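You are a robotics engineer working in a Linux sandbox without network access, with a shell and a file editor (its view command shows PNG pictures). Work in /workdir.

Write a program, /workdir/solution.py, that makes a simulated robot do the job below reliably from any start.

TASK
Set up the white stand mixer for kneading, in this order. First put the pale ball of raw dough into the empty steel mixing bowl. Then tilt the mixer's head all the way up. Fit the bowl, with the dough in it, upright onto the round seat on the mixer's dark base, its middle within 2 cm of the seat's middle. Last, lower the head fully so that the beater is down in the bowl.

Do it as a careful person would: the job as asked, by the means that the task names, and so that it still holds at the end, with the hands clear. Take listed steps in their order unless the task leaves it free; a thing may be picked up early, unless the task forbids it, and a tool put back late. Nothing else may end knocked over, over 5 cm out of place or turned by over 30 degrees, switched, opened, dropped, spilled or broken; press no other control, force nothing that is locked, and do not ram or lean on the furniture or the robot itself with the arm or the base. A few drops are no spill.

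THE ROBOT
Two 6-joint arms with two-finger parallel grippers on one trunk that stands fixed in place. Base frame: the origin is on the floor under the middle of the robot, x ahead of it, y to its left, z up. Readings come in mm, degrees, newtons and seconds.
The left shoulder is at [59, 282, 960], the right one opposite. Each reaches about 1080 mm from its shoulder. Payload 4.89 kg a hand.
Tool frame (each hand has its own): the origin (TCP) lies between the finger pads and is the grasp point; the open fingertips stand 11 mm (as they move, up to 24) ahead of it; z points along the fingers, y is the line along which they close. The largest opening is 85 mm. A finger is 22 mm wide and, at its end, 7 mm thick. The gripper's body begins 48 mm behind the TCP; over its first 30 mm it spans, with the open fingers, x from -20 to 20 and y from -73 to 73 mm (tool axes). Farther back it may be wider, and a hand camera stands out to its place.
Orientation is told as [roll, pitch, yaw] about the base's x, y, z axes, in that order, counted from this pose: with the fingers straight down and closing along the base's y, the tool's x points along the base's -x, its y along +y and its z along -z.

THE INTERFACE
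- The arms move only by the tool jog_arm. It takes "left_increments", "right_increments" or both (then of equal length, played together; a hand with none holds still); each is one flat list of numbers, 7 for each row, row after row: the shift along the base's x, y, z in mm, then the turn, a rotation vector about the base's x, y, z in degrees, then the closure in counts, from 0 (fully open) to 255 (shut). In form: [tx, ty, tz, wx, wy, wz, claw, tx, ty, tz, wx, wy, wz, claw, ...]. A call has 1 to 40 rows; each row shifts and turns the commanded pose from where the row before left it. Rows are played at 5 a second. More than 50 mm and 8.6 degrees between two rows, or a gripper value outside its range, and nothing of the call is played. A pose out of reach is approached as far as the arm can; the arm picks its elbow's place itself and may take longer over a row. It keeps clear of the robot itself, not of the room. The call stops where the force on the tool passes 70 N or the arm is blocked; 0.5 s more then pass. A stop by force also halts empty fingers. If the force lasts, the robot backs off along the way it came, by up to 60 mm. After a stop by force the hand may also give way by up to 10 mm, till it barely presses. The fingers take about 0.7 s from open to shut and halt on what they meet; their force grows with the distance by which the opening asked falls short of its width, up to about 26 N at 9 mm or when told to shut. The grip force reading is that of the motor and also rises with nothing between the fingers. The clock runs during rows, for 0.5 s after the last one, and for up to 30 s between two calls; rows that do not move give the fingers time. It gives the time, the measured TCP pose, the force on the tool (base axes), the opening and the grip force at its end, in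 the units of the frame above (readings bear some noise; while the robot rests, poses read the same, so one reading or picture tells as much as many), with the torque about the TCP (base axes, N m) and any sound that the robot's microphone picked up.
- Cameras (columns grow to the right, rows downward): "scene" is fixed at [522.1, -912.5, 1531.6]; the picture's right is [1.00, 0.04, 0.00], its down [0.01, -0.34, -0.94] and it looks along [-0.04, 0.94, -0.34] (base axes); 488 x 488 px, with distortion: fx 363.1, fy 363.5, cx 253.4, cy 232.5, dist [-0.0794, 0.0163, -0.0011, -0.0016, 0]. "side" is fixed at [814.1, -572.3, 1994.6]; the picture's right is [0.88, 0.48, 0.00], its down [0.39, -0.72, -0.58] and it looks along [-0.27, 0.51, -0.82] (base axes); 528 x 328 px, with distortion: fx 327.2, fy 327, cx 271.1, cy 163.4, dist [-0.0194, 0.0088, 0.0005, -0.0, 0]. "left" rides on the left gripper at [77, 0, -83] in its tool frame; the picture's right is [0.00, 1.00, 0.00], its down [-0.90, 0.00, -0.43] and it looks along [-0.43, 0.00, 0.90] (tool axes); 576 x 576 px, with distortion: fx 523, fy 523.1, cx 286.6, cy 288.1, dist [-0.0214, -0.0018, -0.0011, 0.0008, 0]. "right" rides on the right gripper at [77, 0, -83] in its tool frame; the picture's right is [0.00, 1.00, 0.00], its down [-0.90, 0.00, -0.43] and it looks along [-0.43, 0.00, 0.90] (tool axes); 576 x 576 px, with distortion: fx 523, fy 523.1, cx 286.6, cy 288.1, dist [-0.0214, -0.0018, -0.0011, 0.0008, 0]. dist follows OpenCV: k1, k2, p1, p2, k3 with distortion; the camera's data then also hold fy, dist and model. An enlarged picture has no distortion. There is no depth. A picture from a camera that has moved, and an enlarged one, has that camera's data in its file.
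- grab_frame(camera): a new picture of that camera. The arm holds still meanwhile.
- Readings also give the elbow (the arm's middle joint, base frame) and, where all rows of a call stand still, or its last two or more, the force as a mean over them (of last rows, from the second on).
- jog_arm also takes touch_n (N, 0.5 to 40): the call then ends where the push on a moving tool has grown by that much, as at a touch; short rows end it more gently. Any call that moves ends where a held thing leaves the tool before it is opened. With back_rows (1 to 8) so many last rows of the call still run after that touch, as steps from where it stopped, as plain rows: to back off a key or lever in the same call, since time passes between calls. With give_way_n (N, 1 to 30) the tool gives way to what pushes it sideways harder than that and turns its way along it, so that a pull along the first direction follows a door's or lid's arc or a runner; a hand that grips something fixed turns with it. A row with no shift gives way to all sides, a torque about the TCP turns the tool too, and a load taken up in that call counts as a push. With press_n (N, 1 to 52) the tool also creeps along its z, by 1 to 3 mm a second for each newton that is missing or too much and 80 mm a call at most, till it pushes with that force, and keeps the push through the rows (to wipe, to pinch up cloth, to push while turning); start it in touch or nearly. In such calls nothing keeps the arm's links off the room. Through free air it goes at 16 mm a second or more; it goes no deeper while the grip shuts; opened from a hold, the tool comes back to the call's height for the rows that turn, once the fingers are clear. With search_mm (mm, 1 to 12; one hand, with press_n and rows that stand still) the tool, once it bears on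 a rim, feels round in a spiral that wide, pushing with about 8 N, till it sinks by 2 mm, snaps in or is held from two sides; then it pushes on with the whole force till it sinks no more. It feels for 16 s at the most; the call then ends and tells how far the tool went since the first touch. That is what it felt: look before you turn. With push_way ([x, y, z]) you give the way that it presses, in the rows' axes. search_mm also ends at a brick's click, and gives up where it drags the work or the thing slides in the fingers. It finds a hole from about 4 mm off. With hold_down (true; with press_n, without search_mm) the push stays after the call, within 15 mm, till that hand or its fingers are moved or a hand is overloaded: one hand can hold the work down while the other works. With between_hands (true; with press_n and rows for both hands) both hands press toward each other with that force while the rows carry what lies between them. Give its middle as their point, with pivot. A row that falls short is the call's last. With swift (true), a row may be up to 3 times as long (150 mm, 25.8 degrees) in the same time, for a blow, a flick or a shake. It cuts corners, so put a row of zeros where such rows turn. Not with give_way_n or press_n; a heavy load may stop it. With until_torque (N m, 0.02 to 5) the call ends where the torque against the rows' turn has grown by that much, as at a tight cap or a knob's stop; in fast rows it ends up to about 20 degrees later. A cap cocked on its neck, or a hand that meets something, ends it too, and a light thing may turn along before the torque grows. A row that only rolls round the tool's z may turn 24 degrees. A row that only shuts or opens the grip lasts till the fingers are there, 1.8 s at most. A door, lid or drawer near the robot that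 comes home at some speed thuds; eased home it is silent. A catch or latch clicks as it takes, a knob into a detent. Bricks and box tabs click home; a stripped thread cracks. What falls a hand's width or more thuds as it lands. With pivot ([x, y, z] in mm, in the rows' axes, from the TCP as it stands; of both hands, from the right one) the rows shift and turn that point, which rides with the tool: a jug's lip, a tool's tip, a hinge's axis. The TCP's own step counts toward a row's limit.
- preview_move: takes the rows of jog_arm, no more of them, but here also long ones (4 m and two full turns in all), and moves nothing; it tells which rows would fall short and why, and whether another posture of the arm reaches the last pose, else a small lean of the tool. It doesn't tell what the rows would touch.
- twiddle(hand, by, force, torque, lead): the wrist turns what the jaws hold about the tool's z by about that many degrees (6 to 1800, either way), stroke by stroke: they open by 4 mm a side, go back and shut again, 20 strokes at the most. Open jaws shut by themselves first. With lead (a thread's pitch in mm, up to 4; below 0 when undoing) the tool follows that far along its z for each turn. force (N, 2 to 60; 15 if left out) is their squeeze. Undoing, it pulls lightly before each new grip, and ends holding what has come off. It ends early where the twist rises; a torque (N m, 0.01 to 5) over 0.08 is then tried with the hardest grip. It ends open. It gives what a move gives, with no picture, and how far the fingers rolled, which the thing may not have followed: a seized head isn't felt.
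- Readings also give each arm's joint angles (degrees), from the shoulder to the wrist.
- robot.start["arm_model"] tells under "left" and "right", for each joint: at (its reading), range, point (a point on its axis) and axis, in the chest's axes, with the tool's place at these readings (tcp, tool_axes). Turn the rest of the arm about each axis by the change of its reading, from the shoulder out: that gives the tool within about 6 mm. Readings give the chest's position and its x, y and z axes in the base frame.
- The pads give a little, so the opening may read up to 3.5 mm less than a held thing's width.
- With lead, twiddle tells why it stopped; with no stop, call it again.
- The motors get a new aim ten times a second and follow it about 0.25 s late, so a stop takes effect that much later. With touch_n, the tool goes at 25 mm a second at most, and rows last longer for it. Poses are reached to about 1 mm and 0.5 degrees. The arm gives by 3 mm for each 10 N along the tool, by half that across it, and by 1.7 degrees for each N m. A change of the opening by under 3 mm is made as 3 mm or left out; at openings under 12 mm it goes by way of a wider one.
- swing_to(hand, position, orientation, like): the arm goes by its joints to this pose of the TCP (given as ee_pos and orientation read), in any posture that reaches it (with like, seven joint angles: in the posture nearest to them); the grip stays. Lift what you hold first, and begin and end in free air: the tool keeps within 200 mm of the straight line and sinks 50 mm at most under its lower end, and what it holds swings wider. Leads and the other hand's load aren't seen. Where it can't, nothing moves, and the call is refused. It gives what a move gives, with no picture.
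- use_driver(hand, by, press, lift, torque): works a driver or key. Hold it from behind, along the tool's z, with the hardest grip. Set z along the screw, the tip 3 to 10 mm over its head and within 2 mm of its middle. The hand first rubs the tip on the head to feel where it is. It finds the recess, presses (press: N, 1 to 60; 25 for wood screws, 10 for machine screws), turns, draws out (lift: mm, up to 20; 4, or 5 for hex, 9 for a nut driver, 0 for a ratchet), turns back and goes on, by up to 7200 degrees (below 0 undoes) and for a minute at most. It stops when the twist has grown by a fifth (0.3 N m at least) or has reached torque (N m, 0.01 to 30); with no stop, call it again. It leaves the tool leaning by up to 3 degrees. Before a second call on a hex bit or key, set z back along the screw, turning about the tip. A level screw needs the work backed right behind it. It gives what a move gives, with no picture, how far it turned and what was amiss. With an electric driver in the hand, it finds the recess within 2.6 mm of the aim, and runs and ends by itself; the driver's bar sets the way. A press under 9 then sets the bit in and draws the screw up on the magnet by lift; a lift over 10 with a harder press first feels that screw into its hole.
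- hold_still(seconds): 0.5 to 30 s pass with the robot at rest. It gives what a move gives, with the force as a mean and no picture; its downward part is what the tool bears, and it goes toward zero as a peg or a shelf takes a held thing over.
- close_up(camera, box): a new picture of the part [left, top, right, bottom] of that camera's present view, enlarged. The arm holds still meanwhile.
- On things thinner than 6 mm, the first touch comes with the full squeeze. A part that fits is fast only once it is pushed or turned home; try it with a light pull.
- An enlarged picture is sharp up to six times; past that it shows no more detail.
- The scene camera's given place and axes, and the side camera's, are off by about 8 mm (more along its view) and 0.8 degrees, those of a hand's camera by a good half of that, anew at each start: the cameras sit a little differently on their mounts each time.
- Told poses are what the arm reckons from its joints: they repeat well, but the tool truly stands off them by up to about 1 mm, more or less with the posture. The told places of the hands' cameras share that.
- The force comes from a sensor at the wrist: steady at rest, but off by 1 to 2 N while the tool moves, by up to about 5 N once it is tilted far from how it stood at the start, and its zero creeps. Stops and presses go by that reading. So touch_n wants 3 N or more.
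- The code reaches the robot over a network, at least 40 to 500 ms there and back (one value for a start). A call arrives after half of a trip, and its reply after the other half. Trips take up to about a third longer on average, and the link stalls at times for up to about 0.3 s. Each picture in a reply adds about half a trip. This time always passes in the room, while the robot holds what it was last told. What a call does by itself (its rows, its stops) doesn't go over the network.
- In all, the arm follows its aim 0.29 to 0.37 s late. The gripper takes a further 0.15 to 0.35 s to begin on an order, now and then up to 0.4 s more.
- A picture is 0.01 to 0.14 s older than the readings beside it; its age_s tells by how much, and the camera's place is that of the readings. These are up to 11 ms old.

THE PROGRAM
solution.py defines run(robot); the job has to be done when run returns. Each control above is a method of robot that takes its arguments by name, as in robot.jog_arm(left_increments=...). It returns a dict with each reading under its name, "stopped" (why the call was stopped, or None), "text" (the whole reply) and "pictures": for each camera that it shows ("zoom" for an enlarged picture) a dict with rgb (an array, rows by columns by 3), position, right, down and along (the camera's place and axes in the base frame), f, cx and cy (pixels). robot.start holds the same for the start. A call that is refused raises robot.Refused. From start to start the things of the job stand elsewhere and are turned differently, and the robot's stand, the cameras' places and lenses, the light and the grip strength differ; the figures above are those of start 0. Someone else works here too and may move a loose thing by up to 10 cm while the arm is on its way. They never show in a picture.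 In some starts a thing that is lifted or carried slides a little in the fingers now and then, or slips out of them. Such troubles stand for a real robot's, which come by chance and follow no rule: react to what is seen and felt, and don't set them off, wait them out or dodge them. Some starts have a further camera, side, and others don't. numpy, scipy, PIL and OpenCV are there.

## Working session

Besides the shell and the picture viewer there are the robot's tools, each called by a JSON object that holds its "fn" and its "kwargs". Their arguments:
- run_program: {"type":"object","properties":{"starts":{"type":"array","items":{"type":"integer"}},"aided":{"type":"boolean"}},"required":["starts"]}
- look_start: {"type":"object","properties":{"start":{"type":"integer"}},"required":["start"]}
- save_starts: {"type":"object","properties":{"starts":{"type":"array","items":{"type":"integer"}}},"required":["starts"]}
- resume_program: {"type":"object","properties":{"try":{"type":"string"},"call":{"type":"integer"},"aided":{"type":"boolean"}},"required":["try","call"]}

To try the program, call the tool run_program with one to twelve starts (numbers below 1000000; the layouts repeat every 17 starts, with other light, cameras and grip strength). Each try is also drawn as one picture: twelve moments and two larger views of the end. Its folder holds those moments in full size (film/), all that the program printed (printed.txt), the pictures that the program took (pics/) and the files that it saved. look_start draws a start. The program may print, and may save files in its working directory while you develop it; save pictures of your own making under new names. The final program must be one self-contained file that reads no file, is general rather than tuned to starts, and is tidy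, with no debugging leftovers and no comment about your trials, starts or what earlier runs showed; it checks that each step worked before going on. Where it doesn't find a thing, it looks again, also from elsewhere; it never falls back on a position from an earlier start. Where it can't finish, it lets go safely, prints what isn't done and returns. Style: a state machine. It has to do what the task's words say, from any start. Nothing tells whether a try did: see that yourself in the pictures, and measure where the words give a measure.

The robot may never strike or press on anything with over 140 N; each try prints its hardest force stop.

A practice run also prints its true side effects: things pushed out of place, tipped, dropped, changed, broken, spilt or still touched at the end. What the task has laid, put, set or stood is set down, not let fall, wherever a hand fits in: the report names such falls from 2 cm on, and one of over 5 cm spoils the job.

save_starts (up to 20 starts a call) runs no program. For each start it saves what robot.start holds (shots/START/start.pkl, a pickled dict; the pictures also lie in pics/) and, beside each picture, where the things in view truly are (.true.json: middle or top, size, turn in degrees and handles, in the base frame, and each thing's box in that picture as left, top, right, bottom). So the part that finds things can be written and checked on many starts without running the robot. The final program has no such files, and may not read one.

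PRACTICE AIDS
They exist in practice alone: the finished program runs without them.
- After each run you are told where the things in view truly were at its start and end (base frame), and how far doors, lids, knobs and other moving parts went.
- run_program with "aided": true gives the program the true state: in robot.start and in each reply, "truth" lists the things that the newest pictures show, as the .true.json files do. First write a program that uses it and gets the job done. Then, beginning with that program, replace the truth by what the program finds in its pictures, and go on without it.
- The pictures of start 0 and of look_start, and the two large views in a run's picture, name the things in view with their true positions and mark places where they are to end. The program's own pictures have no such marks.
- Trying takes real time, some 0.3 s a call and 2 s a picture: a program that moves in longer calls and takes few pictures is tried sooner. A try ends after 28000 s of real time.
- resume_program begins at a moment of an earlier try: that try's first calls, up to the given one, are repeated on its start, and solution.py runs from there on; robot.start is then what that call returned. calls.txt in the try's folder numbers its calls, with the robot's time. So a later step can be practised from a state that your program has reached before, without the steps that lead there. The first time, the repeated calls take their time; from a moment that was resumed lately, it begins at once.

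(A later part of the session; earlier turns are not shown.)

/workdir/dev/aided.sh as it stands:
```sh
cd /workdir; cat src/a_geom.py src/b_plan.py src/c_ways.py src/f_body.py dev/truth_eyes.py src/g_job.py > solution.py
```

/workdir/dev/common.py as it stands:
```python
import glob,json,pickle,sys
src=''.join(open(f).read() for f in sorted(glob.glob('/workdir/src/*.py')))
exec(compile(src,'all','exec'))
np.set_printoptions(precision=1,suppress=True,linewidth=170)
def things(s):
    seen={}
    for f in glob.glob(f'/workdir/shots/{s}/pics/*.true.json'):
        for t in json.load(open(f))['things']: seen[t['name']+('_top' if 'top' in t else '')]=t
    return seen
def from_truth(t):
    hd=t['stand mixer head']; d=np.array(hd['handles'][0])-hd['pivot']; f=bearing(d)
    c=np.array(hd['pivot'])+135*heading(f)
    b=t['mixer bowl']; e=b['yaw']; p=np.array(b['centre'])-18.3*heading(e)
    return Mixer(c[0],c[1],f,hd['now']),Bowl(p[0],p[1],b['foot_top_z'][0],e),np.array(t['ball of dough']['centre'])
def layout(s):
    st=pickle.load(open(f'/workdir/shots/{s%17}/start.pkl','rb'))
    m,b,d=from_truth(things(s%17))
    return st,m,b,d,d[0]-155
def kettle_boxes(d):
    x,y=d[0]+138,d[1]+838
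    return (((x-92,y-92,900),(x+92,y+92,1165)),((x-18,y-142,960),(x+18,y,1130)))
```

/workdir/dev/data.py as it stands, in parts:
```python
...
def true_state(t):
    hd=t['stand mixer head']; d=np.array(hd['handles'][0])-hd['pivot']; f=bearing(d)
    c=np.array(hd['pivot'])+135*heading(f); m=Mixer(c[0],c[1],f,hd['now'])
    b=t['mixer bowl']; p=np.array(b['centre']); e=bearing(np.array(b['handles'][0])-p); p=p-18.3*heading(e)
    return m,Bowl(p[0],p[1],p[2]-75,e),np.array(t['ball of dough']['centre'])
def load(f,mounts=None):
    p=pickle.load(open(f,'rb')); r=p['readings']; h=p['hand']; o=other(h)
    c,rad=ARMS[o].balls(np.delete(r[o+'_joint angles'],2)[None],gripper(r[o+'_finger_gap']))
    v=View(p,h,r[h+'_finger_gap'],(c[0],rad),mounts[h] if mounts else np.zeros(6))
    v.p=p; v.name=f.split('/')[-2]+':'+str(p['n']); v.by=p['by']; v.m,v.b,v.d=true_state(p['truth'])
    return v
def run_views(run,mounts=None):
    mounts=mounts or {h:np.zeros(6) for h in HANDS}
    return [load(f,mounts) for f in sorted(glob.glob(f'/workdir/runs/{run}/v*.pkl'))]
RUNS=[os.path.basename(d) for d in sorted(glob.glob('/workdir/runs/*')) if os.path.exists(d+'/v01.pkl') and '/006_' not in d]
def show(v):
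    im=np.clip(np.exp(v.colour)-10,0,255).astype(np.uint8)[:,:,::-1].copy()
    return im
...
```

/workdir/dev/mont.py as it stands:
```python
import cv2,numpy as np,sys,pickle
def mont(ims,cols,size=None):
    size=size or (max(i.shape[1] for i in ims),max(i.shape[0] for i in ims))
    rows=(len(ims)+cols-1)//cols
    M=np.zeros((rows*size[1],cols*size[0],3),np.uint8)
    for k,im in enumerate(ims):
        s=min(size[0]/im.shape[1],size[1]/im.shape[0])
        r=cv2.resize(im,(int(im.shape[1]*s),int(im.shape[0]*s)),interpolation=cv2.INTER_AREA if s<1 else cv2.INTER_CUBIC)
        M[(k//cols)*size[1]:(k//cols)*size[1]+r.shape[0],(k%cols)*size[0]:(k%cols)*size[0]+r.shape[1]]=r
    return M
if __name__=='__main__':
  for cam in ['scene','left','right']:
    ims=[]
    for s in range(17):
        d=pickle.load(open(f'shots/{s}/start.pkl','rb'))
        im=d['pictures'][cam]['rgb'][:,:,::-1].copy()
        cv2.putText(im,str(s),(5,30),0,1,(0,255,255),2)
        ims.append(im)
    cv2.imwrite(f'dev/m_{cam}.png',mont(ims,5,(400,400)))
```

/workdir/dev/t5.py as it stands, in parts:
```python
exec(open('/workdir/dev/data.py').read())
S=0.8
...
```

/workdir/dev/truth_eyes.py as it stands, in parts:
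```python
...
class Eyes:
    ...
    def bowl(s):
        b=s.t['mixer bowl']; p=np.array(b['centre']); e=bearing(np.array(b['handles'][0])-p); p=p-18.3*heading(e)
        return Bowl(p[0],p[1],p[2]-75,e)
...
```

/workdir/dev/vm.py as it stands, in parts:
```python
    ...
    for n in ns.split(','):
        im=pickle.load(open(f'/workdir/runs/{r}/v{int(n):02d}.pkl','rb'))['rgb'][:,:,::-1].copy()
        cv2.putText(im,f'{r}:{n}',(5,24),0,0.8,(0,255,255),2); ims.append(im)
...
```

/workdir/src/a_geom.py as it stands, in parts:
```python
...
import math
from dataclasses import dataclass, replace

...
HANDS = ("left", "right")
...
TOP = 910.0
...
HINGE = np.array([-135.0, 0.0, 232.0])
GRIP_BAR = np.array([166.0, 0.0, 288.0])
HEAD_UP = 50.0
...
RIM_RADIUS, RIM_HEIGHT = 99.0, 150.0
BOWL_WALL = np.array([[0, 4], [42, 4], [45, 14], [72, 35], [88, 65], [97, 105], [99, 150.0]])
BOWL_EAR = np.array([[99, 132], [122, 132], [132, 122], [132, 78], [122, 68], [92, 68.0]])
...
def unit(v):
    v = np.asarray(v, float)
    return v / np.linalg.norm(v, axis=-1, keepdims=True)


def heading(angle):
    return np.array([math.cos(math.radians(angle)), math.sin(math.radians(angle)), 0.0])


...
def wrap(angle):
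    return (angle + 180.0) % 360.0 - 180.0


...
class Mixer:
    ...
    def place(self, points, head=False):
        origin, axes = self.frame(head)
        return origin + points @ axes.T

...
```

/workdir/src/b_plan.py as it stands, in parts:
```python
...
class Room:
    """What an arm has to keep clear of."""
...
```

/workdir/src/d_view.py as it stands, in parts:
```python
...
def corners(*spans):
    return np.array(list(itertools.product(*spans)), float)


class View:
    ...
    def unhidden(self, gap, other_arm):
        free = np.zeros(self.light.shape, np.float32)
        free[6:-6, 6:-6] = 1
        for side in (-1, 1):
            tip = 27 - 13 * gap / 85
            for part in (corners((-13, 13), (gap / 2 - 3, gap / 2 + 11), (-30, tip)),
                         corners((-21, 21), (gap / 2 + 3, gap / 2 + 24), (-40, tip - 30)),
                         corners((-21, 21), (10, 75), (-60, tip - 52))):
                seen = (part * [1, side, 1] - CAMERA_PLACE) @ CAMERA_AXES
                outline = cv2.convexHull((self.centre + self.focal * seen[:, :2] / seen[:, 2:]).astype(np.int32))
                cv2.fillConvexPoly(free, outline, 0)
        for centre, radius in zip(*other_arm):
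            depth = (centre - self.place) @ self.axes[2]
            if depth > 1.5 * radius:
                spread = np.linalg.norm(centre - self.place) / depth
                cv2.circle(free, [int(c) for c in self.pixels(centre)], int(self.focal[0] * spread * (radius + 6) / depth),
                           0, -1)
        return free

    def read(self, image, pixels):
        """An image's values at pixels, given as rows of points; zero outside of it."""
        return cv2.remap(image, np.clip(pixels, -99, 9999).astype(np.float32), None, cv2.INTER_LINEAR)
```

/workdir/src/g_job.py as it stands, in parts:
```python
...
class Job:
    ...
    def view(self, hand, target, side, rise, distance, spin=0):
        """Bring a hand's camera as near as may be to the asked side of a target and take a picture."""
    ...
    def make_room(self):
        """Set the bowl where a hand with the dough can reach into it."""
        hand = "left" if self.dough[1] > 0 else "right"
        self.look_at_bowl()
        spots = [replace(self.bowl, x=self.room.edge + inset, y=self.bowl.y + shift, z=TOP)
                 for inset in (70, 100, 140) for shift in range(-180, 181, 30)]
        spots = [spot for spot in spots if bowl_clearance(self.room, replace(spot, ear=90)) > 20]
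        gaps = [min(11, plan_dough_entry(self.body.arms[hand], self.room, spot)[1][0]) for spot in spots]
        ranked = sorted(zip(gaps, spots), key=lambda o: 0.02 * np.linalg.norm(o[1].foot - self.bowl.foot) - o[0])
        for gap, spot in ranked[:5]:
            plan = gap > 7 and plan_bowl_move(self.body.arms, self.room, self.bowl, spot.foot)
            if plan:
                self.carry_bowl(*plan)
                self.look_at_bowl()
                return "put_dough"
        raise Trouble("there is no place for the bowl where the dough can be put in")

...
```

View /workdir/dev/v.png

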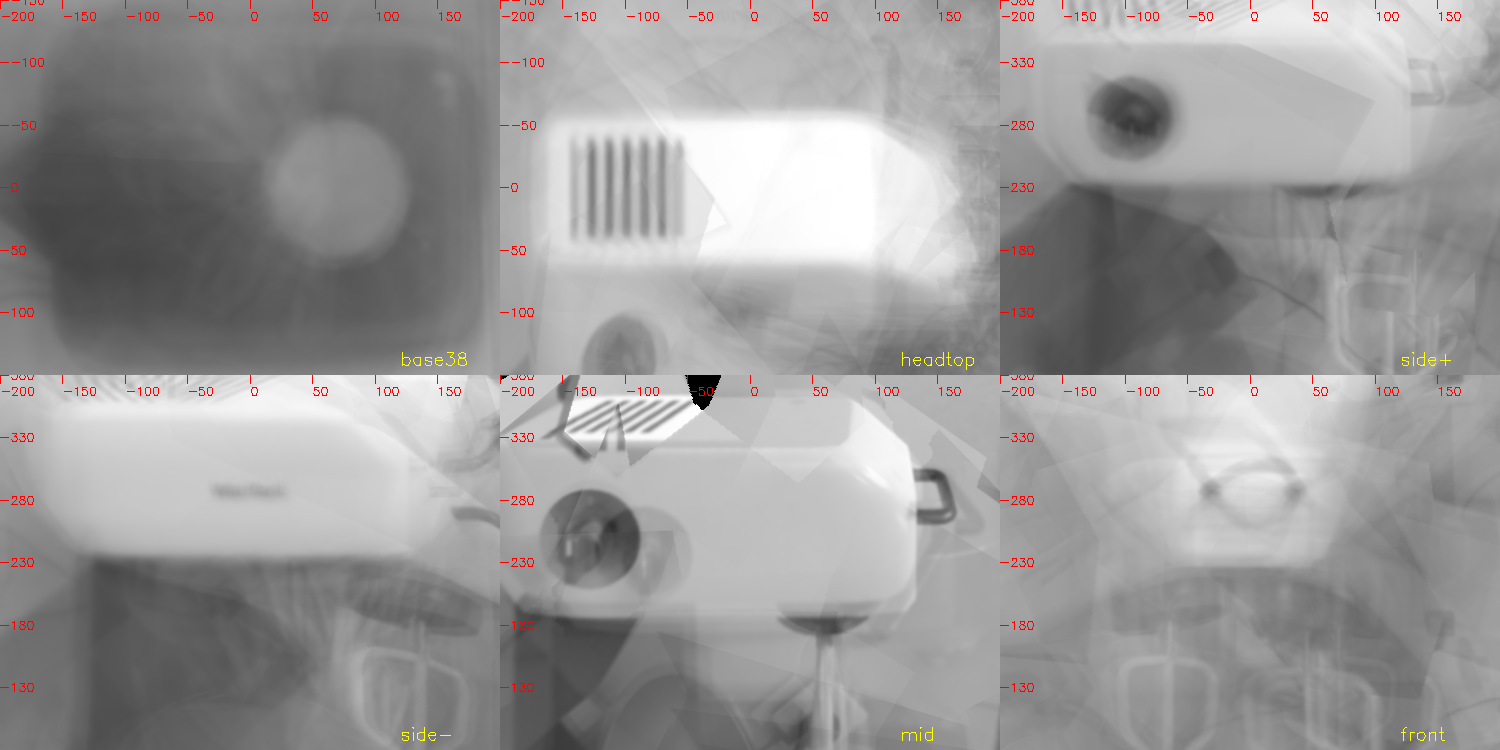

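```bash
cd /workdir; cat > src/e_fit.py <<'E'


# ---------------------------------------------------------------- fitting shapes to pictures

DARK, STEEL, LIGHT = -1, 0, 1


class Solid:
    """A convex piece of a thing, as the cameras see it."""

    def __init__(self, rides_on, tone, *points):
        self.rides_on, self.tone, self.points = rides_on, tone, np.vstack(points)
        self.faces = np.unique(ConvexHull(self.points).equations.round(5), axis=0)

    def frame(self, room):
        return (room.bowl.foot, np.eye(3)) if self.rides_on == "bowl" else room.mixer.frame(self.rides_on == "head")


def disc(centre, radius, first=X, second=Y, count=20):
    angles = np.linspace(0, 2 * np.pi, count, endpoint=False)[:, None]
    return centre + radius * (np.cos(angles) * first + np.sin(angles) * second)


def slab(back, front, half, cut, heights):
    """Corners of an upright block whose upright edges are cut off."""
    return np.vstack([corners((back, front), (cut - half, half - cut), heights),
                      corners((back + cut, front - cut), (-half, half), heights)])


def mirrored(points):
    return np.vstack([points, np.array(points) * [1, -1, 1]])


def make_solids(p):
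    return (
        Solid("body", DARK, slab(-p['bl'], p['bl2'], p['bw'], p['bc'], (p['b0'], p['b1'])),
              slab(p['bi'] - p['bl'], p['bl2'] - p['bi'], p['bw'] - p['bi'], p['bc'], (p['b2'],))),
        Solid("body", LIGHT, disc([p['su'], 0, 38], p['sr']), disc([p['su'], 0, p['sz']], p['sr'])),
        Solid("body", DARK, slab(p['c0'], p['c1'], p['cw'], p['cc'], (36,)), slab(p['c2'], p['c3'], p['cw2'], p['cc'], (p['ch'],))),
        Solid("head", LIGHT, mirrored([(p['h1u'], p['h1v'], p['h1w']), (p['h2u'], p['h2v'], p['h2w']), (p['h3u'], p['h3v'], p['h3w']),
                                       (p['h4u'], p['h4v'], p['h4w']), (p['h5u'], p['h5v'], p['h5w']), (p['h6u'], p['h6v'], p['h6w']),
                                       (p['h7u'], p['h7v'], p['h7w']), (p['h8u'], p['h8v'], p['h8w']), (p['h9u'], p['h9v'], p['h9w']), (p['h0u'], p['h0v'], p['h0w'])])),
        Solid("head", DARK, disc([p['ku'], 0, p['k0']], p['kr'], count=12), disc([p['ku'], 0, 228], p['kr'], count=12)),
        Solid("head", DARK, disc([p['du'], 60, p['dw']], p['dr'], X, Z, 12), disc([p['du'], p['dv'], p['dw']], p['dr'], X, Z, 12)),
        Solid("head", DARK, mirrored(disc([p['gu'], p['gv'], p['gw']], p['gr'], X, Z, 8))),
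        *(Solid("head", DARK, *(disc([u, side * p['lv'], p['gw']], p['gr'], Y, Z, 8) for u in (132, p['gu']))) for side in (-1, 1)),
    )


SHAPE = dict(bl=175, bl2=175, bw=127, bc=20, b0=5, b1=28, b2=38, bi=10, su=70, sr=55, sz=41, c0=-160, c1=-40, c2=-160, c3=-40, cw=58, cw2=58, cc=6, ch=224,
             h1u=-135, h1v=62, h1w=230, h2u=-172, h2v=55, h2w=270, h3u=-168, h3v=52, h3w=340, h4u=85, h4v=55, h4w=344, h5u=137, h5v=48, h5w=295,
             h6u=134, h6v=55, h6w=230, h7u=-150, h7v=65, h7w=335, h8u=115, h8v=65, h8w=232, h9u=120, h9v=64, h9w=295, h0u=75, h0v=65, h0w=335,
             ku=70, k0=205, kr=40, du=-93, dw=286, dr=33, dv=68, gu=166, gv=34, gw=288, gr=5.5, lv=35)
MIXER_SOLIDS = make_solids(SHAPE)
BOWL_SOLID = Solid("bowl", STEEL, *(disc(height * Z, radius, count=16) for radius, height in BOWL_WALL[[1, 3, 4, 6]]))


def solids_in(room):
    return (MIXER_SOLIDS if room.mixer else ()) + ((BOWL_SOLID,) if room.bowl else ())


def first_hit(view, room, pixels):
    """For each pixel, the number of the nearest solid (-1 for none) and its depth."""
    rays = view.rays(pixels)
    numbers, depths = np.full(len(rays), -1), np.full(len(rays), np.inf)
    for number, solid in enumerate(solids_in(room)):
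        origin, axes = solid.frame(room)
        rates = rays @ (axes @ solid.faces[:, :3].T) + 1e-12
        reach = -(solid.faces[:, :3] @ ((view.place - origin) @ axes) + solid.faces[:, 3]) / rates
        enter, leave = np.where(rates < 0, reach, 0).max(1), np.where(rates > 0, reach, np.inf).min(1)
        hit = (enter < leave) & (enter < depths)
        numbers[hit], depths[hit] = number, enter[hit]
    return numbers, depths


def in_sight(view, room, points, slack=8.0):
    """Which points are in the picture, with no solid and no part of the robot before them."""
    pixels = view.pixels(points)
    depths = (points - view.place) @ view.axes[2]
    return (view.read(view.free, pixels[None])[0] > 0.99) & (first_hit(view, room, pixels)[1] > depths - slack)


def mixer_outline(view, room):
    """Visible points on the outlines of the mixer's solids, with normals in the picture, tones and carriers."""
    points, normals, numbers = [], [], []
    for number, solid in enumerate(MIXER_SOLIDS):
        origin, axes = solid.frame(room)
        placed = origin + solid.points @ axes.T
        if ((placed - view.place) @ view.axes[2]).min() < 30:
            continue
        pixels = view.pixels(placed)
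        ring = cv2.convexHull(pixels.astype(np.float32), returnPoints=False)[:, 0]
        ring = np.append(ring, ring[0])
        sides = np.diff(pixels[ring], axis=0)
        marks = np.concatenate([[0], np.cumsum(np.linalg.norm(sides, axis=1))])
        at = np.arange(2, marks[-1], 7 if marks[-1] > 250 else 4)
        points.append(np.column_stack([np.interp(at, marks, column) for column in placed[ring].T]))
        normals.append(unit(sides[np.searchsorted(marks, at) - 1])[:, ::-1] * [1, -1])
        numbers.append(np.full(len(at), number))
    if not points:
        return np.zeros((0, 3)), np.zeros((0, 2)), np.zeros(0), np.zeros(0, str)
    points, normals, numbers = np.vstack(points), np.vstack(normals), np.concatenate(numbers)
    tones = np.array([solid.tone for solid in solids_in(room)] + [9])
    pixels = view.pixels(points)
    inside, outside = (first_hit(view, room, pixels + shift * normals)[0] for shift in (-2.5, 2.5))
    keep = (inside == numbers) & (tones[outside] != tones[numbers]) & (view.read(view.free, pixels[None])[0] > 0.99)
    carriers = np.array([solid.rides_on for solid in MIXER_SOLIDS])
    return points[keep], normals[keep], tones[numbers[keep]], carriers[numbers[keep]]


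def rim_outline(view, room):
    """The same for the bowl's rim."""
    angles = np.arange(0, 360, 3.0)
    points, ahead = (room.bowl.ring(RIM_RADIUS, RIM_HEIGHT, angles + more) for more in (0, 1))
    keep = in_sight(view, replace(room, bowl=None), points)
    normals = unit(view.pixels(ahead[keep]) - view.pixels(points[keep]))[:, ::-1] * [1, -1]
    return points[keep], normals, np.full(keep.sum(), STEEL), np.full(keep.sum(), "bowl")


def edges_near(view, pixels, normals, tones, reach):
    """Offset along each normal to the best edge that suits the tone inside, and how far to trust it (0 to 1)."""
    steps = np.arange(-reach - 2, reach + 3.0)
    lines = pixels[:, None] + steps[:, None] * normals[:, None]
    along = (normals[:, ::-1] * [1, -1])[:, None]
    profile = sum(view.read(view.light, lines + shift * along) for shift in (-2, 0, 2)) / 3
    free = view.read(view.free, lines) > 0.99
    slope = (profile[:, 2:] - profile[:, :-2]) / 2 * (free[:, 2:] & free[:, :-2])
    strength = np.where(tones[:, None] == STEEL, ndimage.gaussian_filter1d(np.abs(slope), 1.0, axis=1),
                        np.maximum(-tones[:, None] * slope, 0))
    before, here, after = strength[:, :-2], strength[:, 1:-1], strength[:, 2:]
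    trust = np.where((here >= before) & (here >= after), here ** 2 / (here ** 2 + 0.02 ** 2), 0)
    best = np.arange(len(pixels)), (trust * np.sqrt(here) * np.exp(-(steps[2:-2] / reach) ** 2)).argmax(1)
    fine = (after - before)[best] / np.maximum(2 * (2 * here - before - after)[best], 1e-6)
    return steps[2:-2][best[1]] + np.clip(fine, -0.5, 0.5), trust[best]


def edge_equations(view, room, outline, reach):
    """How each outline point moves with the unknowns of a fit, its offset from its edge, and its trust.

    The unknowns: the mixer's x, y, facing and tilt, the bowl's x and y, then the two cameras' mounts.
    """
    points, normals, tones, carriers = outline
    if not len(points):
        return np.zeros((0, 18)), np.zeros(0), np.zeros(0)
    offsets, trust = edges_near(view, view.pixels(points), normals, tones, reach)
    seen = (points - view.place) @ view.axes.T
    across = normals * view.focal / seen[:, 2:]
    in_camera = np.column_stack([across, -(across * seen[:, :2]).sum(1) / seen[:, 2]])
    pull = in_camera @ view.axes
    rows = np.zeros((len(points), 18))
    if room.mixer:
        mixer = room.mixer
        rows[:, :2] = pull[:, :2]
        rows[:, 2] = np.radians(np.cross(points - mixer.frame()[0], pull)[:, 2])
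        rows[:, 3] = np.radians(np.cross(points - mixer.place(HINGE), pull) @ -mixer.sideways) * (carriers == "head")
    rows[:, 4:6] = pull[:, :2] * (carriers == "bowl")[:, None]
    rows[carriers == "bowl", :4] = 0
    first = 6 + 6 * HANDS.index(view.hand)
    rows[:, first:first + 6] = -np.hstack([in_camera, np.radians(np.cross(seen, in_camera))])
    return rows, offsets, trust
E
cat > dev/cal.py <<'E'
"fit the solids' dimensions and each start's mounts to the saved views, at the true poses"
exec(open('/workdir/dev/data.py').read())
shape=dict(SHAPE); keys=list(shape)
if os.path.exists('/workdir/dev/shape.json'): shape.update(json.load(open('/workdir/dev/shape.json')))
sets=[]
for r in RUNS:
    m={h:np.zeros(6) for h in HANDS}; vs=[v for v in run_views(r,m) if v.by[-1]!='carry_bowl' and 'stand mixer' in v.p['fresh']]
    for v in vs: v.colour=None; v.p['rgb']=None
    sets.append((r,m,vs))
prior=np.diag(np.tile([1/9]*3+[1/.09]*3,2))
def local_jac(solids_d,base):  # vertex displacement for each parameter
    return [np.stack([(sd[i].points-base[i].points) for sd in solids_d],-1) for i in range(len(base))]
for it,reach in enumerate((12,9,7,5,5,4,4,4)):
    MIXER_SOLIDS=make_solids(shape); dV=local_jac([make_solids({**shape,k:shape[k]+1}) for k in keys],MIXER_SOLIDS)
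    H=np.eye(len(keys))*0.5; g=np.array([SHAPE[k]-shape[k] for k in keys])*0.25; H+=np.eye(len(keys))*.25; errs=[]
    for r,m,vs in sets:
        for rep in range(2):
            A=prior.copy(); b=-prior@np.concatenate([m['left'],m['right']]); store=[]
            for v in vs:
                room=Room(525,v.m,v.b)
                for o in (mixer_outline(v,room),rim_outline(v,room)):
                    rows,off,tr=edge_equations(v,room,o,reach); w=tr/(1+(off/(reach/3))**2)/9
                    A+=rows[:,6:].T@(rows[:,6:]*w[:,None]); b+=rows[:,6:].T@(w*off); store.append((v,room,o,rows,off,w))
            d=np.linalg.solve(A,b); m['left']+=d[:6]; m['right']+=d[6:]
        if it<2: continue
        for v,room,o,rows,off,w in store:
            if not len(off) or o[3][0]=='bowl': continue
            off=off-rows[:,6:]@d; errs+=list(off[w>0.03])
            pull=-rows[:,6+6*HANDS.index(v.hand):][:,:3]@v.axes
            J=np.zeros((len(off),len(keys))); best=np.full(len(off),1e9)
            for i,s in enumerate(MIXER_SOLIDS):
                org,ax=s.frame(room); P=org+s.points@ax.T; ring=cv2.convexHull(v.pixels(P).astype(np.float32),returnPoints=False)[:,0]
                for a,c in zip(ring,np.roll(ring,-1)):
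                    t=np.clip((o[0]-P[a])@(P[c]-P[a])/((P[c]-P[a])**2).sum(),0,1); dist=np.linalg.norm(o[0]-P[a]-t[:,None]*(P[c]-P[a]),axis=1); k=dist<best
                    if k.any(): best[k]=dist[k]; J[k]=(1-t[k,None])*((pull[k]@ax)@dV[i][a])+t[k,None]*((pull[k]@ax)@dV[i][c])
            H+=J.T@(J*w[:,None]); g+=J.T@(w*off)
    if it>=2:
        d=np.clip(1.3*np.linalg.solve(H,g),-5,5)
        for k,x in zip(keys,d): shape[k]=float(shape[k]+x)
        print(it,'median',np.median(np.abs(errs)).round(2),len(errs),flush=True)
print({k:round(v,1) for k,v in shape.items()})
json.dump(shape,open('/workdir/dev/shape.json','w'))
pickle.dump({r:m for r,m,_ in sets},open('/workdir/dev/mounts.pkl','wb'))
M=np.array([m[h] for _,m,_ in sets for h in HANDS]); np.set_printoptions(precision=2); print(M.mean(0),M.std(0))
E
time python dev/cal.py
```

```text
2 median 1.33 17903
3 median 0.85 20078
4 median 0.7 21580
5 median 0.6 20946
6 median 0.57 21016
7 median 0.55 21010
{'bl': 172.6, 'bl2': 171.5, 'bw': 124.2, 'bc': 25.4, 'b0': 4.8, 'b1': 22.7, 'b2': 35.4, 'bi': 11.1, 'su': 69.8, 'sr': 55.2, 'sz': 36.8, 'c0': -156.3, 'c1': -39.1, 'c2': -151.5, 'c3': -37.7, 'cw': 55.4, 'cw2': 52.8, 'cc': 9.4, 'ch': 222.5, 'h1u': -133.5, 'h1v': 60.3, 'h1w': 231.2, 'h2u': -169.6, 'h2v': 53.4, 'h2w': 270.6, 'h3u': -164.7, 'h3v': 55.1, 'h3w': 346.4, 'h4u': 91.0, 'h4v': 56.4, 'h4w': 347.7, 'h5u': 139.5, 'h5v': 46.1, 'h5w': 298.9, 'h6u': 135.5, 'h6v': 53.2, 'h6w': 230.4, 'h7u': -151.3, 'h7v': 64.7, 'h7w': 337.6, 'h8u': 112.7, 'h8v': 61.8, 'h8w': 232.5, 'h9u': 125.9, 'h9v': 64.3, 'h9w': 301.5, 'h0u': 74.7, 'h0v': 63.5, 'h0w': 336.9, 'ku': 70.4, 'k0': 206.6, 'kr': 44.2, 'du': -86.8, 'dw': 286.2, 'dr': 33.5, 'dv': 64.4, 'gu': 165.5, 'gv': 29.8, 'gw': 287.6, 'gr': 4.9, 'lv': 33.8}
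[-0.4   1.25 -0.42  0.02  0.07 -0.03] [2.41 2.51 4.72 0.21 0.28 0.24]
real	0m22.263s
user	0m28.252s
sys	0m0.567s
```

```bash
cd /workdir; python dev/cal.py | tail -3; cat > dev/t6.py <<'E'
exec(open('/workdir/dev/data.py').read())
MIXER_SOLIDS=make_solids(json.load(open('/workdir/dev/shape.json'))); M=pickle.load(open('/workdir/dev/mounts.pkl','rb'))
ims=[]
for a in sys.argv[1:]:
    r,n=a.split(':'); v=load(f'/workdir/runs/{r}/v{int(n):02d}.pkl',M[r]); room=Room(525,v.m,v.b); im=show(v); im[v.free<1,0]=120
    for o in (mixer_outline(v,room),rim_outline(v,room)):
        if not len(o[0]): continue
        px=v.pixels(o[0]); off,tr=edges_near(v,px,o[1],o[2],5)
        for p,e,t in zip(px,off,tr): cv2.circle(im,(int(p[0]*8),int(p[1]*8)),10,(0,255,0) if t>.4 and abs(e)<1.5 else (0,0,255),-1,cv2.LINE_AA,3)
    ims.append(im)
cv2.imwrite('/workdir/dev/v.png',mont(ims,3,(500,500)))
E
python dev/t6.py 007_start1:12 007_start1:21 007_start1:11 008_start109:4 007_start0:20 007_start1:16
```

```text
7 median 0.51 21023
{'bl': 172.3, 'bl2': 171.7, 'bw': 124.0, 'bc': 25.6, 'b0': 5.7, 'b1': 23.5, 'b2': 35.4, 'bi': 10.3, 'su': 69.9, 'sr': 55.4, 'sz': 37.6, 'c0': -156.5, 'c1': -39.2, 'c2': -150.5, 'c3': -39.0, 'cw': 54.4, 'cw2': 52.8, 'cc': 8.8, 'ch': 222.8, 'h1u': -132.9, 'h1v': 59.7, 'h1w': 231.3, 'h2u': -168.9, 'h2v': 52.8, 'h2w': 270.1, 'h3u': -164.2, 'h3v': 55.4, 'h3w': 346.8, 'h4u': 91.0, 'h4v': 56.6, 'h4w': 347.7, 'h5u': 139.8, 'h5v': 45.9, 'h5w': 305.4, 'h6u': 135.6, 'h6v': 53.3, 'h6w': 230.5, 'h7u': -151.1, 'h7v': 64.6, 'h7w': 337.3, 'h8u': 112.4, 'h8v': 62.1, 'h8w': 233.4, 'h9u': 126.6, 'h9v': 64.1, 'h9w': 302.6, 'h0u': 74.5, 'h0v': 63.4, 'h0w': 336.9, 'ku': 70.7, 'k0': 206.7, 'kr': 44.1, 'du': -86.1, 'dw': 286.7, 'dr': 33.7, 'dv': 63.6, 'gu': 165.6, 'gv': 29.9, 'gw': 287.6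, 'gr': 4.9, 'lv': 33.8}
[-0.27  1.1  -0.33 -0.01  0.06 -0.04] [2.34 2.55 4.85 0.21 0.29 0.24]
```

View /workdir/dev/v.png

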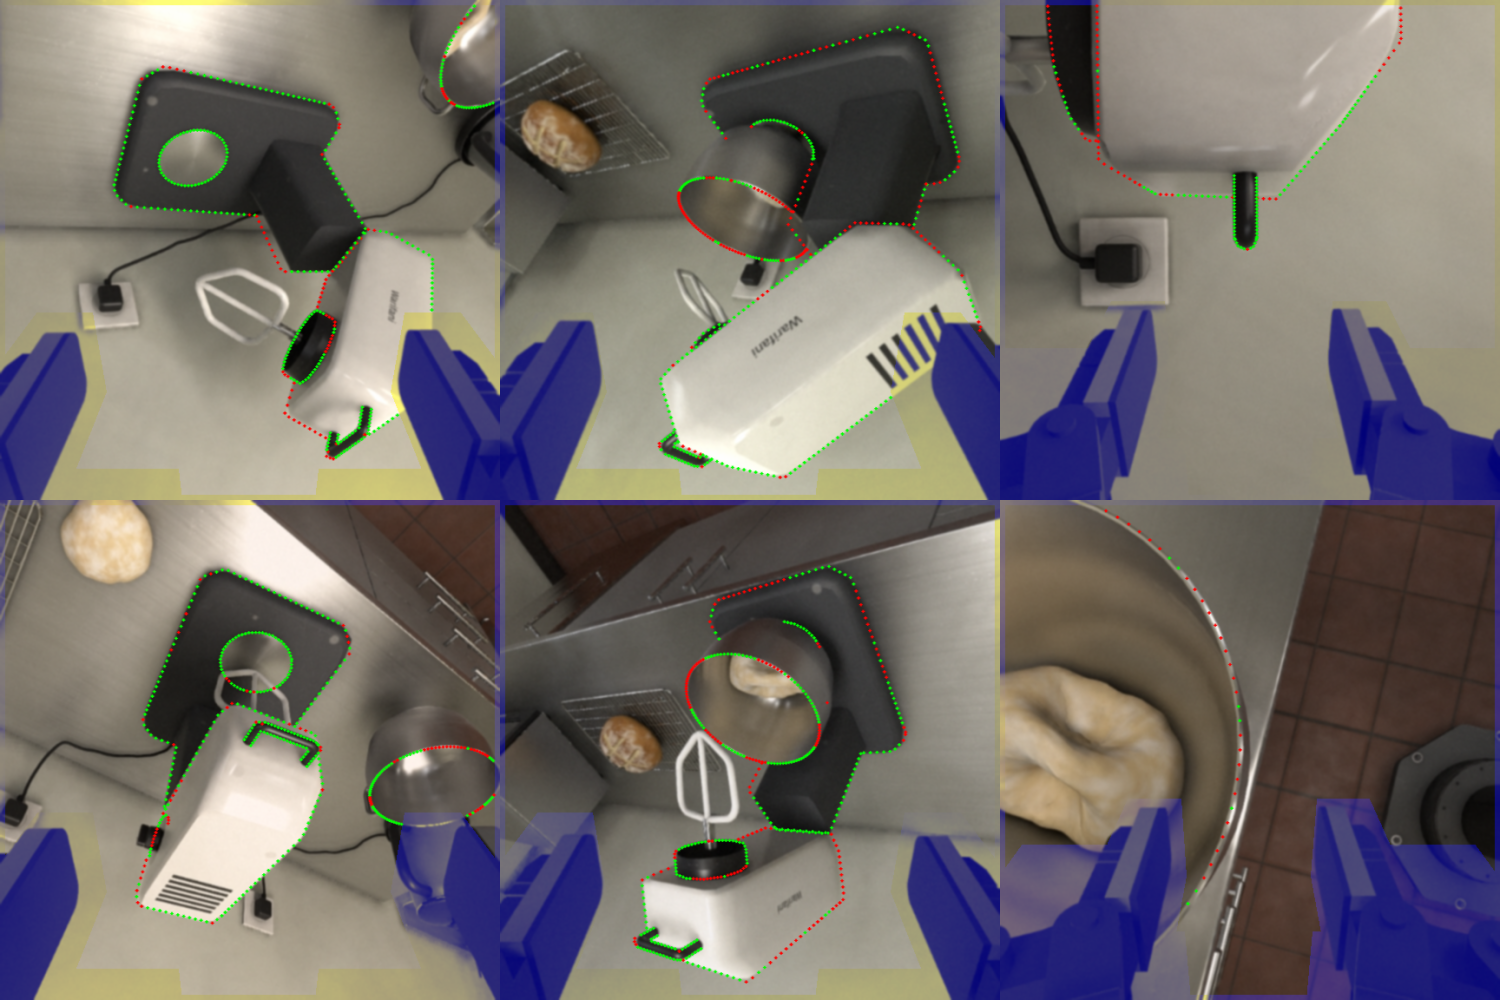

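```bash
cd /workdir; cp src/e_fit.py dev/e_fit_cal.py; python - <<'E'
s=open('src/e_fit.py').read()
a=s.index("def make_solids(p):"); b=s.index("BOWL_SOLID = ")
s=s[:a]+'''MIXER_SOLIDS = (
    Solid("body", DARK, slab(-172, 172, 124, 25.5, (5.5, 23.5)), slab(-162, 162, 114, 25.5, (35.5,))),  # base
    Solid("body", LIGHT, disc([70, 0, 36], 55.3), disc([70, 0, 38], 55.3)),  # seat
    Solid("body", DARK, slab(-156.5, -39, 54.5, 9, (36,)), slab(-150.5, -39, 53, 9, (223,))),  # column
    Solid("head", LIGHT, mirrored([(-133, 60, 231), (-169, 53, 270), (-164, 55, 347), (-151, 64.5, 337),
                                   (74.5, 63.5, 337), (91, 56.5, 347.5), (140, 46, 305), (126.5, 64, 302.5),
                                   (135.5, 53, 230.5), (112.5, 62, 233.5)])),  # shell
    Solid("head", DARK, *(disc([70, 0, height], 44, count=12) for height in (206.5, 229))),  # beater's collar
    Solid("head", DARK, *(disc([-86, side, 287], 33.5, X, Z, 12) for side in (60, 65))),  # dial
    Solid("head", DARK, mirrored(disc(GRIP_BAR + 30 * Y, 5, X, Z, 8))),  # grip bar and its two legs
    *(Solid("head", DARK, *(disc(GRIP_BAR + [back, side, 0], 5, Y, Z, 8) for back in (-34, 0))) for side in (-34, 34)),
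)
'''+s[b:]
s+='''

def fit(views, room, reaches, cameras=None):
    """Move the room's mixer and bowl until their outlines lie on edges; with cameras, refine their mounts too."""
    outlines = [find for find, there in ((mixer_outline, room.mixer), (rim_outline, room.bowl)) if there]
    for reach in reaches:
        weights, pulls = np.diag(np.concatenate([[1e-3, 1e-3, 1e-2, 1e-2, 1e-3, 1e-3], np.zeros(12)])), np.zeros(18)
        for view, find in itertools.product(views, outlines):
            rows, offsets, trust = edge_equations(view, room, find(view, room), reach)
            weighted = rows.T * trust / (1 + (3 * offsets / reach) ** 2) / EDGE_NOISE ** 2
            weights, pulls = weights + weighted @ rows, pulls + weighted @ offsets
        if cameras:
            step = cameras.refine(weights, pulls)
        else:
            step = np.linalg.solve(weights[:6, :6], pulls[:6])
        if room.mixer:
            x, y, facing, tilt = np.array(astuple(room.mixer)) + step[:4]
            room = replace(room, mixer=Mixer(x, y, wrap(facing), float(np.clip(tilt, -2, HEAD_UP + 2))))
        if room.bowl:
            room = replace(room, bowl=replace(room.bowl, x=room.bowl.x + step[4], y=room.bowl.y + step[5]))
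    return room


def support(views, room, find, reach=5):
    """How many points of an outline lie on an edge in the views, and how many there are."""
    found = total = 0.0
    for view in views:
        _, offsets, trust = edge_equations(view, room, find(view, room), reach)
        found, total = found + trust @ np.exp(-(2 * offsets / reach) ** 2), total + len(trust)
    return found, total


class Cameras:
    """How the hands' cameras truly sit on their mounts, learnt from the fits."""

    def __init__(self):
        self.mounts = np.zeros((2, 6))
        self.known = self.mounts.ravel().copy()
        self.sureness = self.learnt = np.diag(np.tile([2.5, 2.5, 5.0, 0.27, 0.27, 0.27], 2) ** -2.0)

    def refine(self, weights, pulls):
        """One step of a fit with the mounts among its unknowns. Returns the step for the things."""
        weights[6:, 6:] += self.sureness
        pulls[6:] += self.sureness @ (self.known - self.mounts.ravel())
        step = np.linalg.solve(weights, pulls)
        self.mounts += step[6:].reshape(2, 6)
        self.learnt = np.linalg.inv(np.linalg.inv(weights)[6:, 6:])
        return step[:6]

    def accept(self):
        self.known, self.sureness = self.mounts.ravel().copy(), self.learnt
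'''
s=s.replace("DARK, STEEL, LIGHT = -1, 0, 1\n","DARK, STEEL, LIGHT = -1, 0, 1\nEDGE_NOISE = 3.0\n")
open('src/e_fit.py','w').write(s)
s=open('src/a_geom.py').read()
s=s.replace("from dataclasses import dataclass, replace","from dataclasses import astuple, dataclass, replace")
open('src/a_geom.py','w').write(s)
s=open('src/d_view.py').read()
s=s.replace("corners((-21, 21), (10, 75), (-60, tip - 52))","corners((-21, 21), (gap / 2 - 5, 75), (-60, tip - 52))")
s=s.replace("(gap / 2 + 3, gap / 2 + 24), (-40, tip - 30))","(gap / 2 + 3, gap / 2 + 22), (-40, tip - 34))")
open('src/d_view.py','w').write(s)
E
cat > dev/t7.py <<'E'
exec(open('/workdir/dev/data.py').read())
M=pickle.load(open('/workdir/dev/mounts.pkl','rb'))
# rim radius and height; colours of dough, loaf, counter; averaged kettle and ear
H=np.zeros((2,2)); g=np.zeros(2); st=[]
A,B=np.meshgrid(np.arange(-160,160,.8),np.arange(260,-20,-.8)); ear=[0,0]; ket={z:[0,0] for z in (922,1125)}
U,V=np.meshgrid(np.arange(-160,160,.8),np.arange(-140,140,.8))
for r in M:
  d0=None
  for v in run_views(r,M[r]):
    room=Room(525,v.m,v.b); d0=v.d if d0 is None else d0
    if v.by[-1]=='carry_bowl': continue
    o=rim_outline(v,room)
    if len(o[0]):
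        rows,off,tr=edge_equations(v,room,o,4); pull=-rows[:,6+6*HANDS.index(v.hand):][:,:3]@v.axes
        J=np.column_stack([(pull*unit((o[0]-v.b.foot)*[1,1,0])).sum(1),pull[:,2]]); w=tr/(1+off**2); H+=J.T@(J*w[:,None]); g+=J.T@(w*off)
    d=unit(v.place-v.b.foot-100*Z)
    if abs(d@heading(v.b.ear+90))>.45 and d@heading(v.b.ear)>-.35:
        px=v.pixels(v.b.foot+A[...,None]*heading(v.b.ear)+B[...,None]*Z); w=v.read(v.free,px); L=v.read(v.light,px); e=np.hypot(*np.gradient(L)); ear[0]+=np.minimum(e,.05)*w; ear[1]+=w
    if v.by[-1]=='survey':
        for z in ket:
            px=v.pixels(np.stack([d0[0]+138+V,d0[1]+838+U,0*U+z],-1)); w=v.read(v.free,px); ket[z][0]+=v.read(v.light,px)*w; ket[z][1]+=w
    if v.p['n'] in(3,5) and v.d[2]<935:
        def col(c,rad):
            P=np.vstack([disc(c,k) for k in (rad*.3,rad*.6,rad)]); px=v.pixels(P)[None]; ok=v.read(v.free,px)[0]>.99
            if ok.sum()<10: return np.full((3,3),np.nan)
            c=v.read(v.colour,px)[0][ok]; f=np.column_stack([c.mean(1),(c[:,0]+c[:,1])/2-c[:,2],c[:,0]-c[:,1]]); return np.percentile(f,[10,50,90],axis=0)
        cn=col(v.d+[-95,0,-19],30)[1]; np.set_printoptions(precision=2)
        if v.p['n']==3: print(v.name,'cnt',cn,'dough',(col(v.d+15*Z,45)-cn).T.ravel(),'loaf',(col(v.d+[138,-280,65],40)-cn)[1])
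print('rim dr,dz',np.linalg.solve(H,g))
ims=[np.clip(ear[0]/(ear[1]+1e-3)*6000,0,255)]+[np.clip((a/(w+1e-3)-3.5)*140,0,255) for a,w in ket.values()]
im=cv2.cvtColor(np.hstack(ims).astype(np.uint8),cv2.COLOR_GRAY2BGR)
for rad,h in np.vstack([BOWL_WALL,BOWL_EAR]): cv2.circle(im,(int((rad+160)/.8),int((260-h)/.8)),2,(0,0,255),-1)
cv2.circle(im,(600,175),int(90/.8),(0,0,255)); cv2.circle(im,(1000,175),int(65/.8),(0,0,255))
cv2.imwrite('/workdir/dev/v.png',im)
E
python dev/t7.py
```

```text
007_start0:3 cnt [4.92 0.12 0.05] dough [ 0.36  0.52  0.59  0.01  0.09  0.16 -0.    0.03  0.06] loaf [0.08 0.23 0.09]
007_start1:3 cnt [4.74 0.14 0.05] dough [0.43 0.66 0.73 0.03 0.1  0.16 0.03 0.05 0.07] loaf [nan nan nan]
007_start10:3 cnt [4.52 0.06 0.01] dough [0.45 0.65 0.74 0.05 0.11 0.18 0.03 0.05 0.07] loaf [0.13 0.21 0.13]
007_start8:3 cnt [4.73 0.13 0.04] dough [0.3  0.53 0.61 0.05 0.12 0.18 0.04 0.06 0.08] loaf [-0.21  0.08  0.07]
008_start109:3 cnt [4.82 0.14 0.07] dough [0.36 0.51 0.59 0.03 0.1  0.16 0.02 0.04 0.07] loaf [nan nan nan]
008_start128:3 cnt [4.7  0.13 0.04] dough [0.49 0.67 0.75 0.03 0.09 0.17 0.02 0.04 0.07] loaf [nan nan nan]
008_start147:3 cnt [4.82 0.08 0.02] dough [0.35 0.54 0.62 0.04 0.11 0.17 0.03 0.05 0.07] loaf [nan nan nan]
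008_start165:3 cnt [4.69 0.17 0.06] dough [0.39 0.59 0.69 0.04 0.1  0.17 0.03 0.05 0.07] loaf [nan nan nan]
008_start183:3 cnt [4.54 0.11 0.03] dough [0.48 0.67 0.74 0.03 0.1  0.16 0.02 0.04 0.06] loaf [nan nan nan]
008_start19:3 cnt [4.91 0.13 0.07] dough [ 0.36  0.53  0.61  0.01  0.1   0.16 -0.02  0.04  0.06] loaf [nan nan nan]
008_start201:3 cnt [4.98 0.11 0.05] dough [ 0.37  0.51  0.57 -0.02  0.07  0.15 -0.05  0.    0.06] loaf [nan nan nan]
008_start220:3 cnt [4.84 0.1  0.04] dough [ 0.46  0.61  0.68  0.02  0.09  0.16 -0.    0.04  0.06] loaf [0.05 0.21 0.13]
008_start37:3 cnt [4.59 0.12 0.03] dough [0.41 0.63 0.7  0.05 0.1  0.17 0.03 0.05 0.08] loaf [0.03 0.23 0.14]
008_start55:3 cnt [ 4.87  0.03 -0.05] dough [0.34 0.52 0.59 0.02 0.09 0.16 0.01 0.04 0.06] loaf [nan nan nan]
008_start73:3 cnt [4.76 0.17 0.08] dough [ 0.43  0.66  0.71  0.03  0.1   0.15 -0.01  0.04  0.07] loaf [nan nan nan]
008_start91:3 cnt [4.71 0.08 0.02] dough [0.33 0.55 0.64 0.05 0.11 0.17 0.03 0.05 0.07] loaf [nan nan nan]
rim dr,dz [-0.05  0.09]
```

View /workdir/dev/v.png

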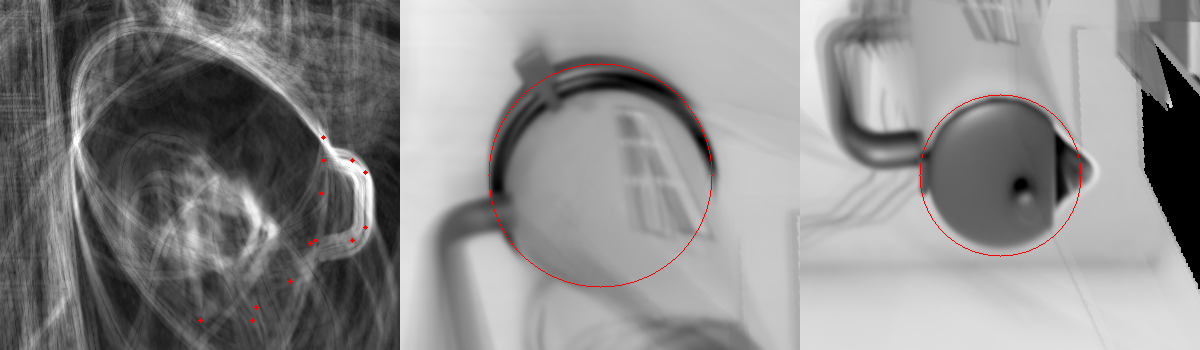

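```bash
cd /workdir; sed -i 's/^BOWL_EAR = .*/BOWL_EAR = np.array([[99, 135], [120, 135], [131, 122], [131, 77], [120, 64], [90, 60.0]])/' src/a_geom.py; cat > dev/t8.py <<'E'
exec(open('/workdir/dev/data.py').read())
ims=[]
for a in sys.argv[1:]:
    r,n=a.split(':'); v=load(f'/workdir/runs/{r}/v{int(n):02d}.pkl'); c=cv2.GaussianBlur(v.colour,(0,0),2)
    y=(c[...,0]+c[...,1])/2-c[...,2]; rd=c[...,0]-c[...,1]
    P=np.stack(np.meshgrid(np.arange(600,1100,10.),np.arange(-700,700,10.),[TOP]),-1)[:,:,0]; px=v.pixels(P); ok=v.read(v.free,px)>.99
    y=y-np.median(v.read(y,px)[ok]); rd=rd-np.median(v.read(rd,px)[ok])
    im=np.dstack([np.clip(v.light*60-200,0,255),np.clip(y*1500+30,0,255),np.clip(rd*1500+30,0,255)]).astype(np.uint8); ims.append(im)
cv2.imwrite('/workdir/dev/v.png',mont(ims,4,(330,330)))
E
python dev/t8.py 008_start201:3 008_start201:5 008_start220:2 008_start220:3 008_start183:2 008_start19:3 008_start19:5 007_start1:14 007_start1:20 007_start0:8 008_start55:5 008_start19:4
```

```text
(no output)
```

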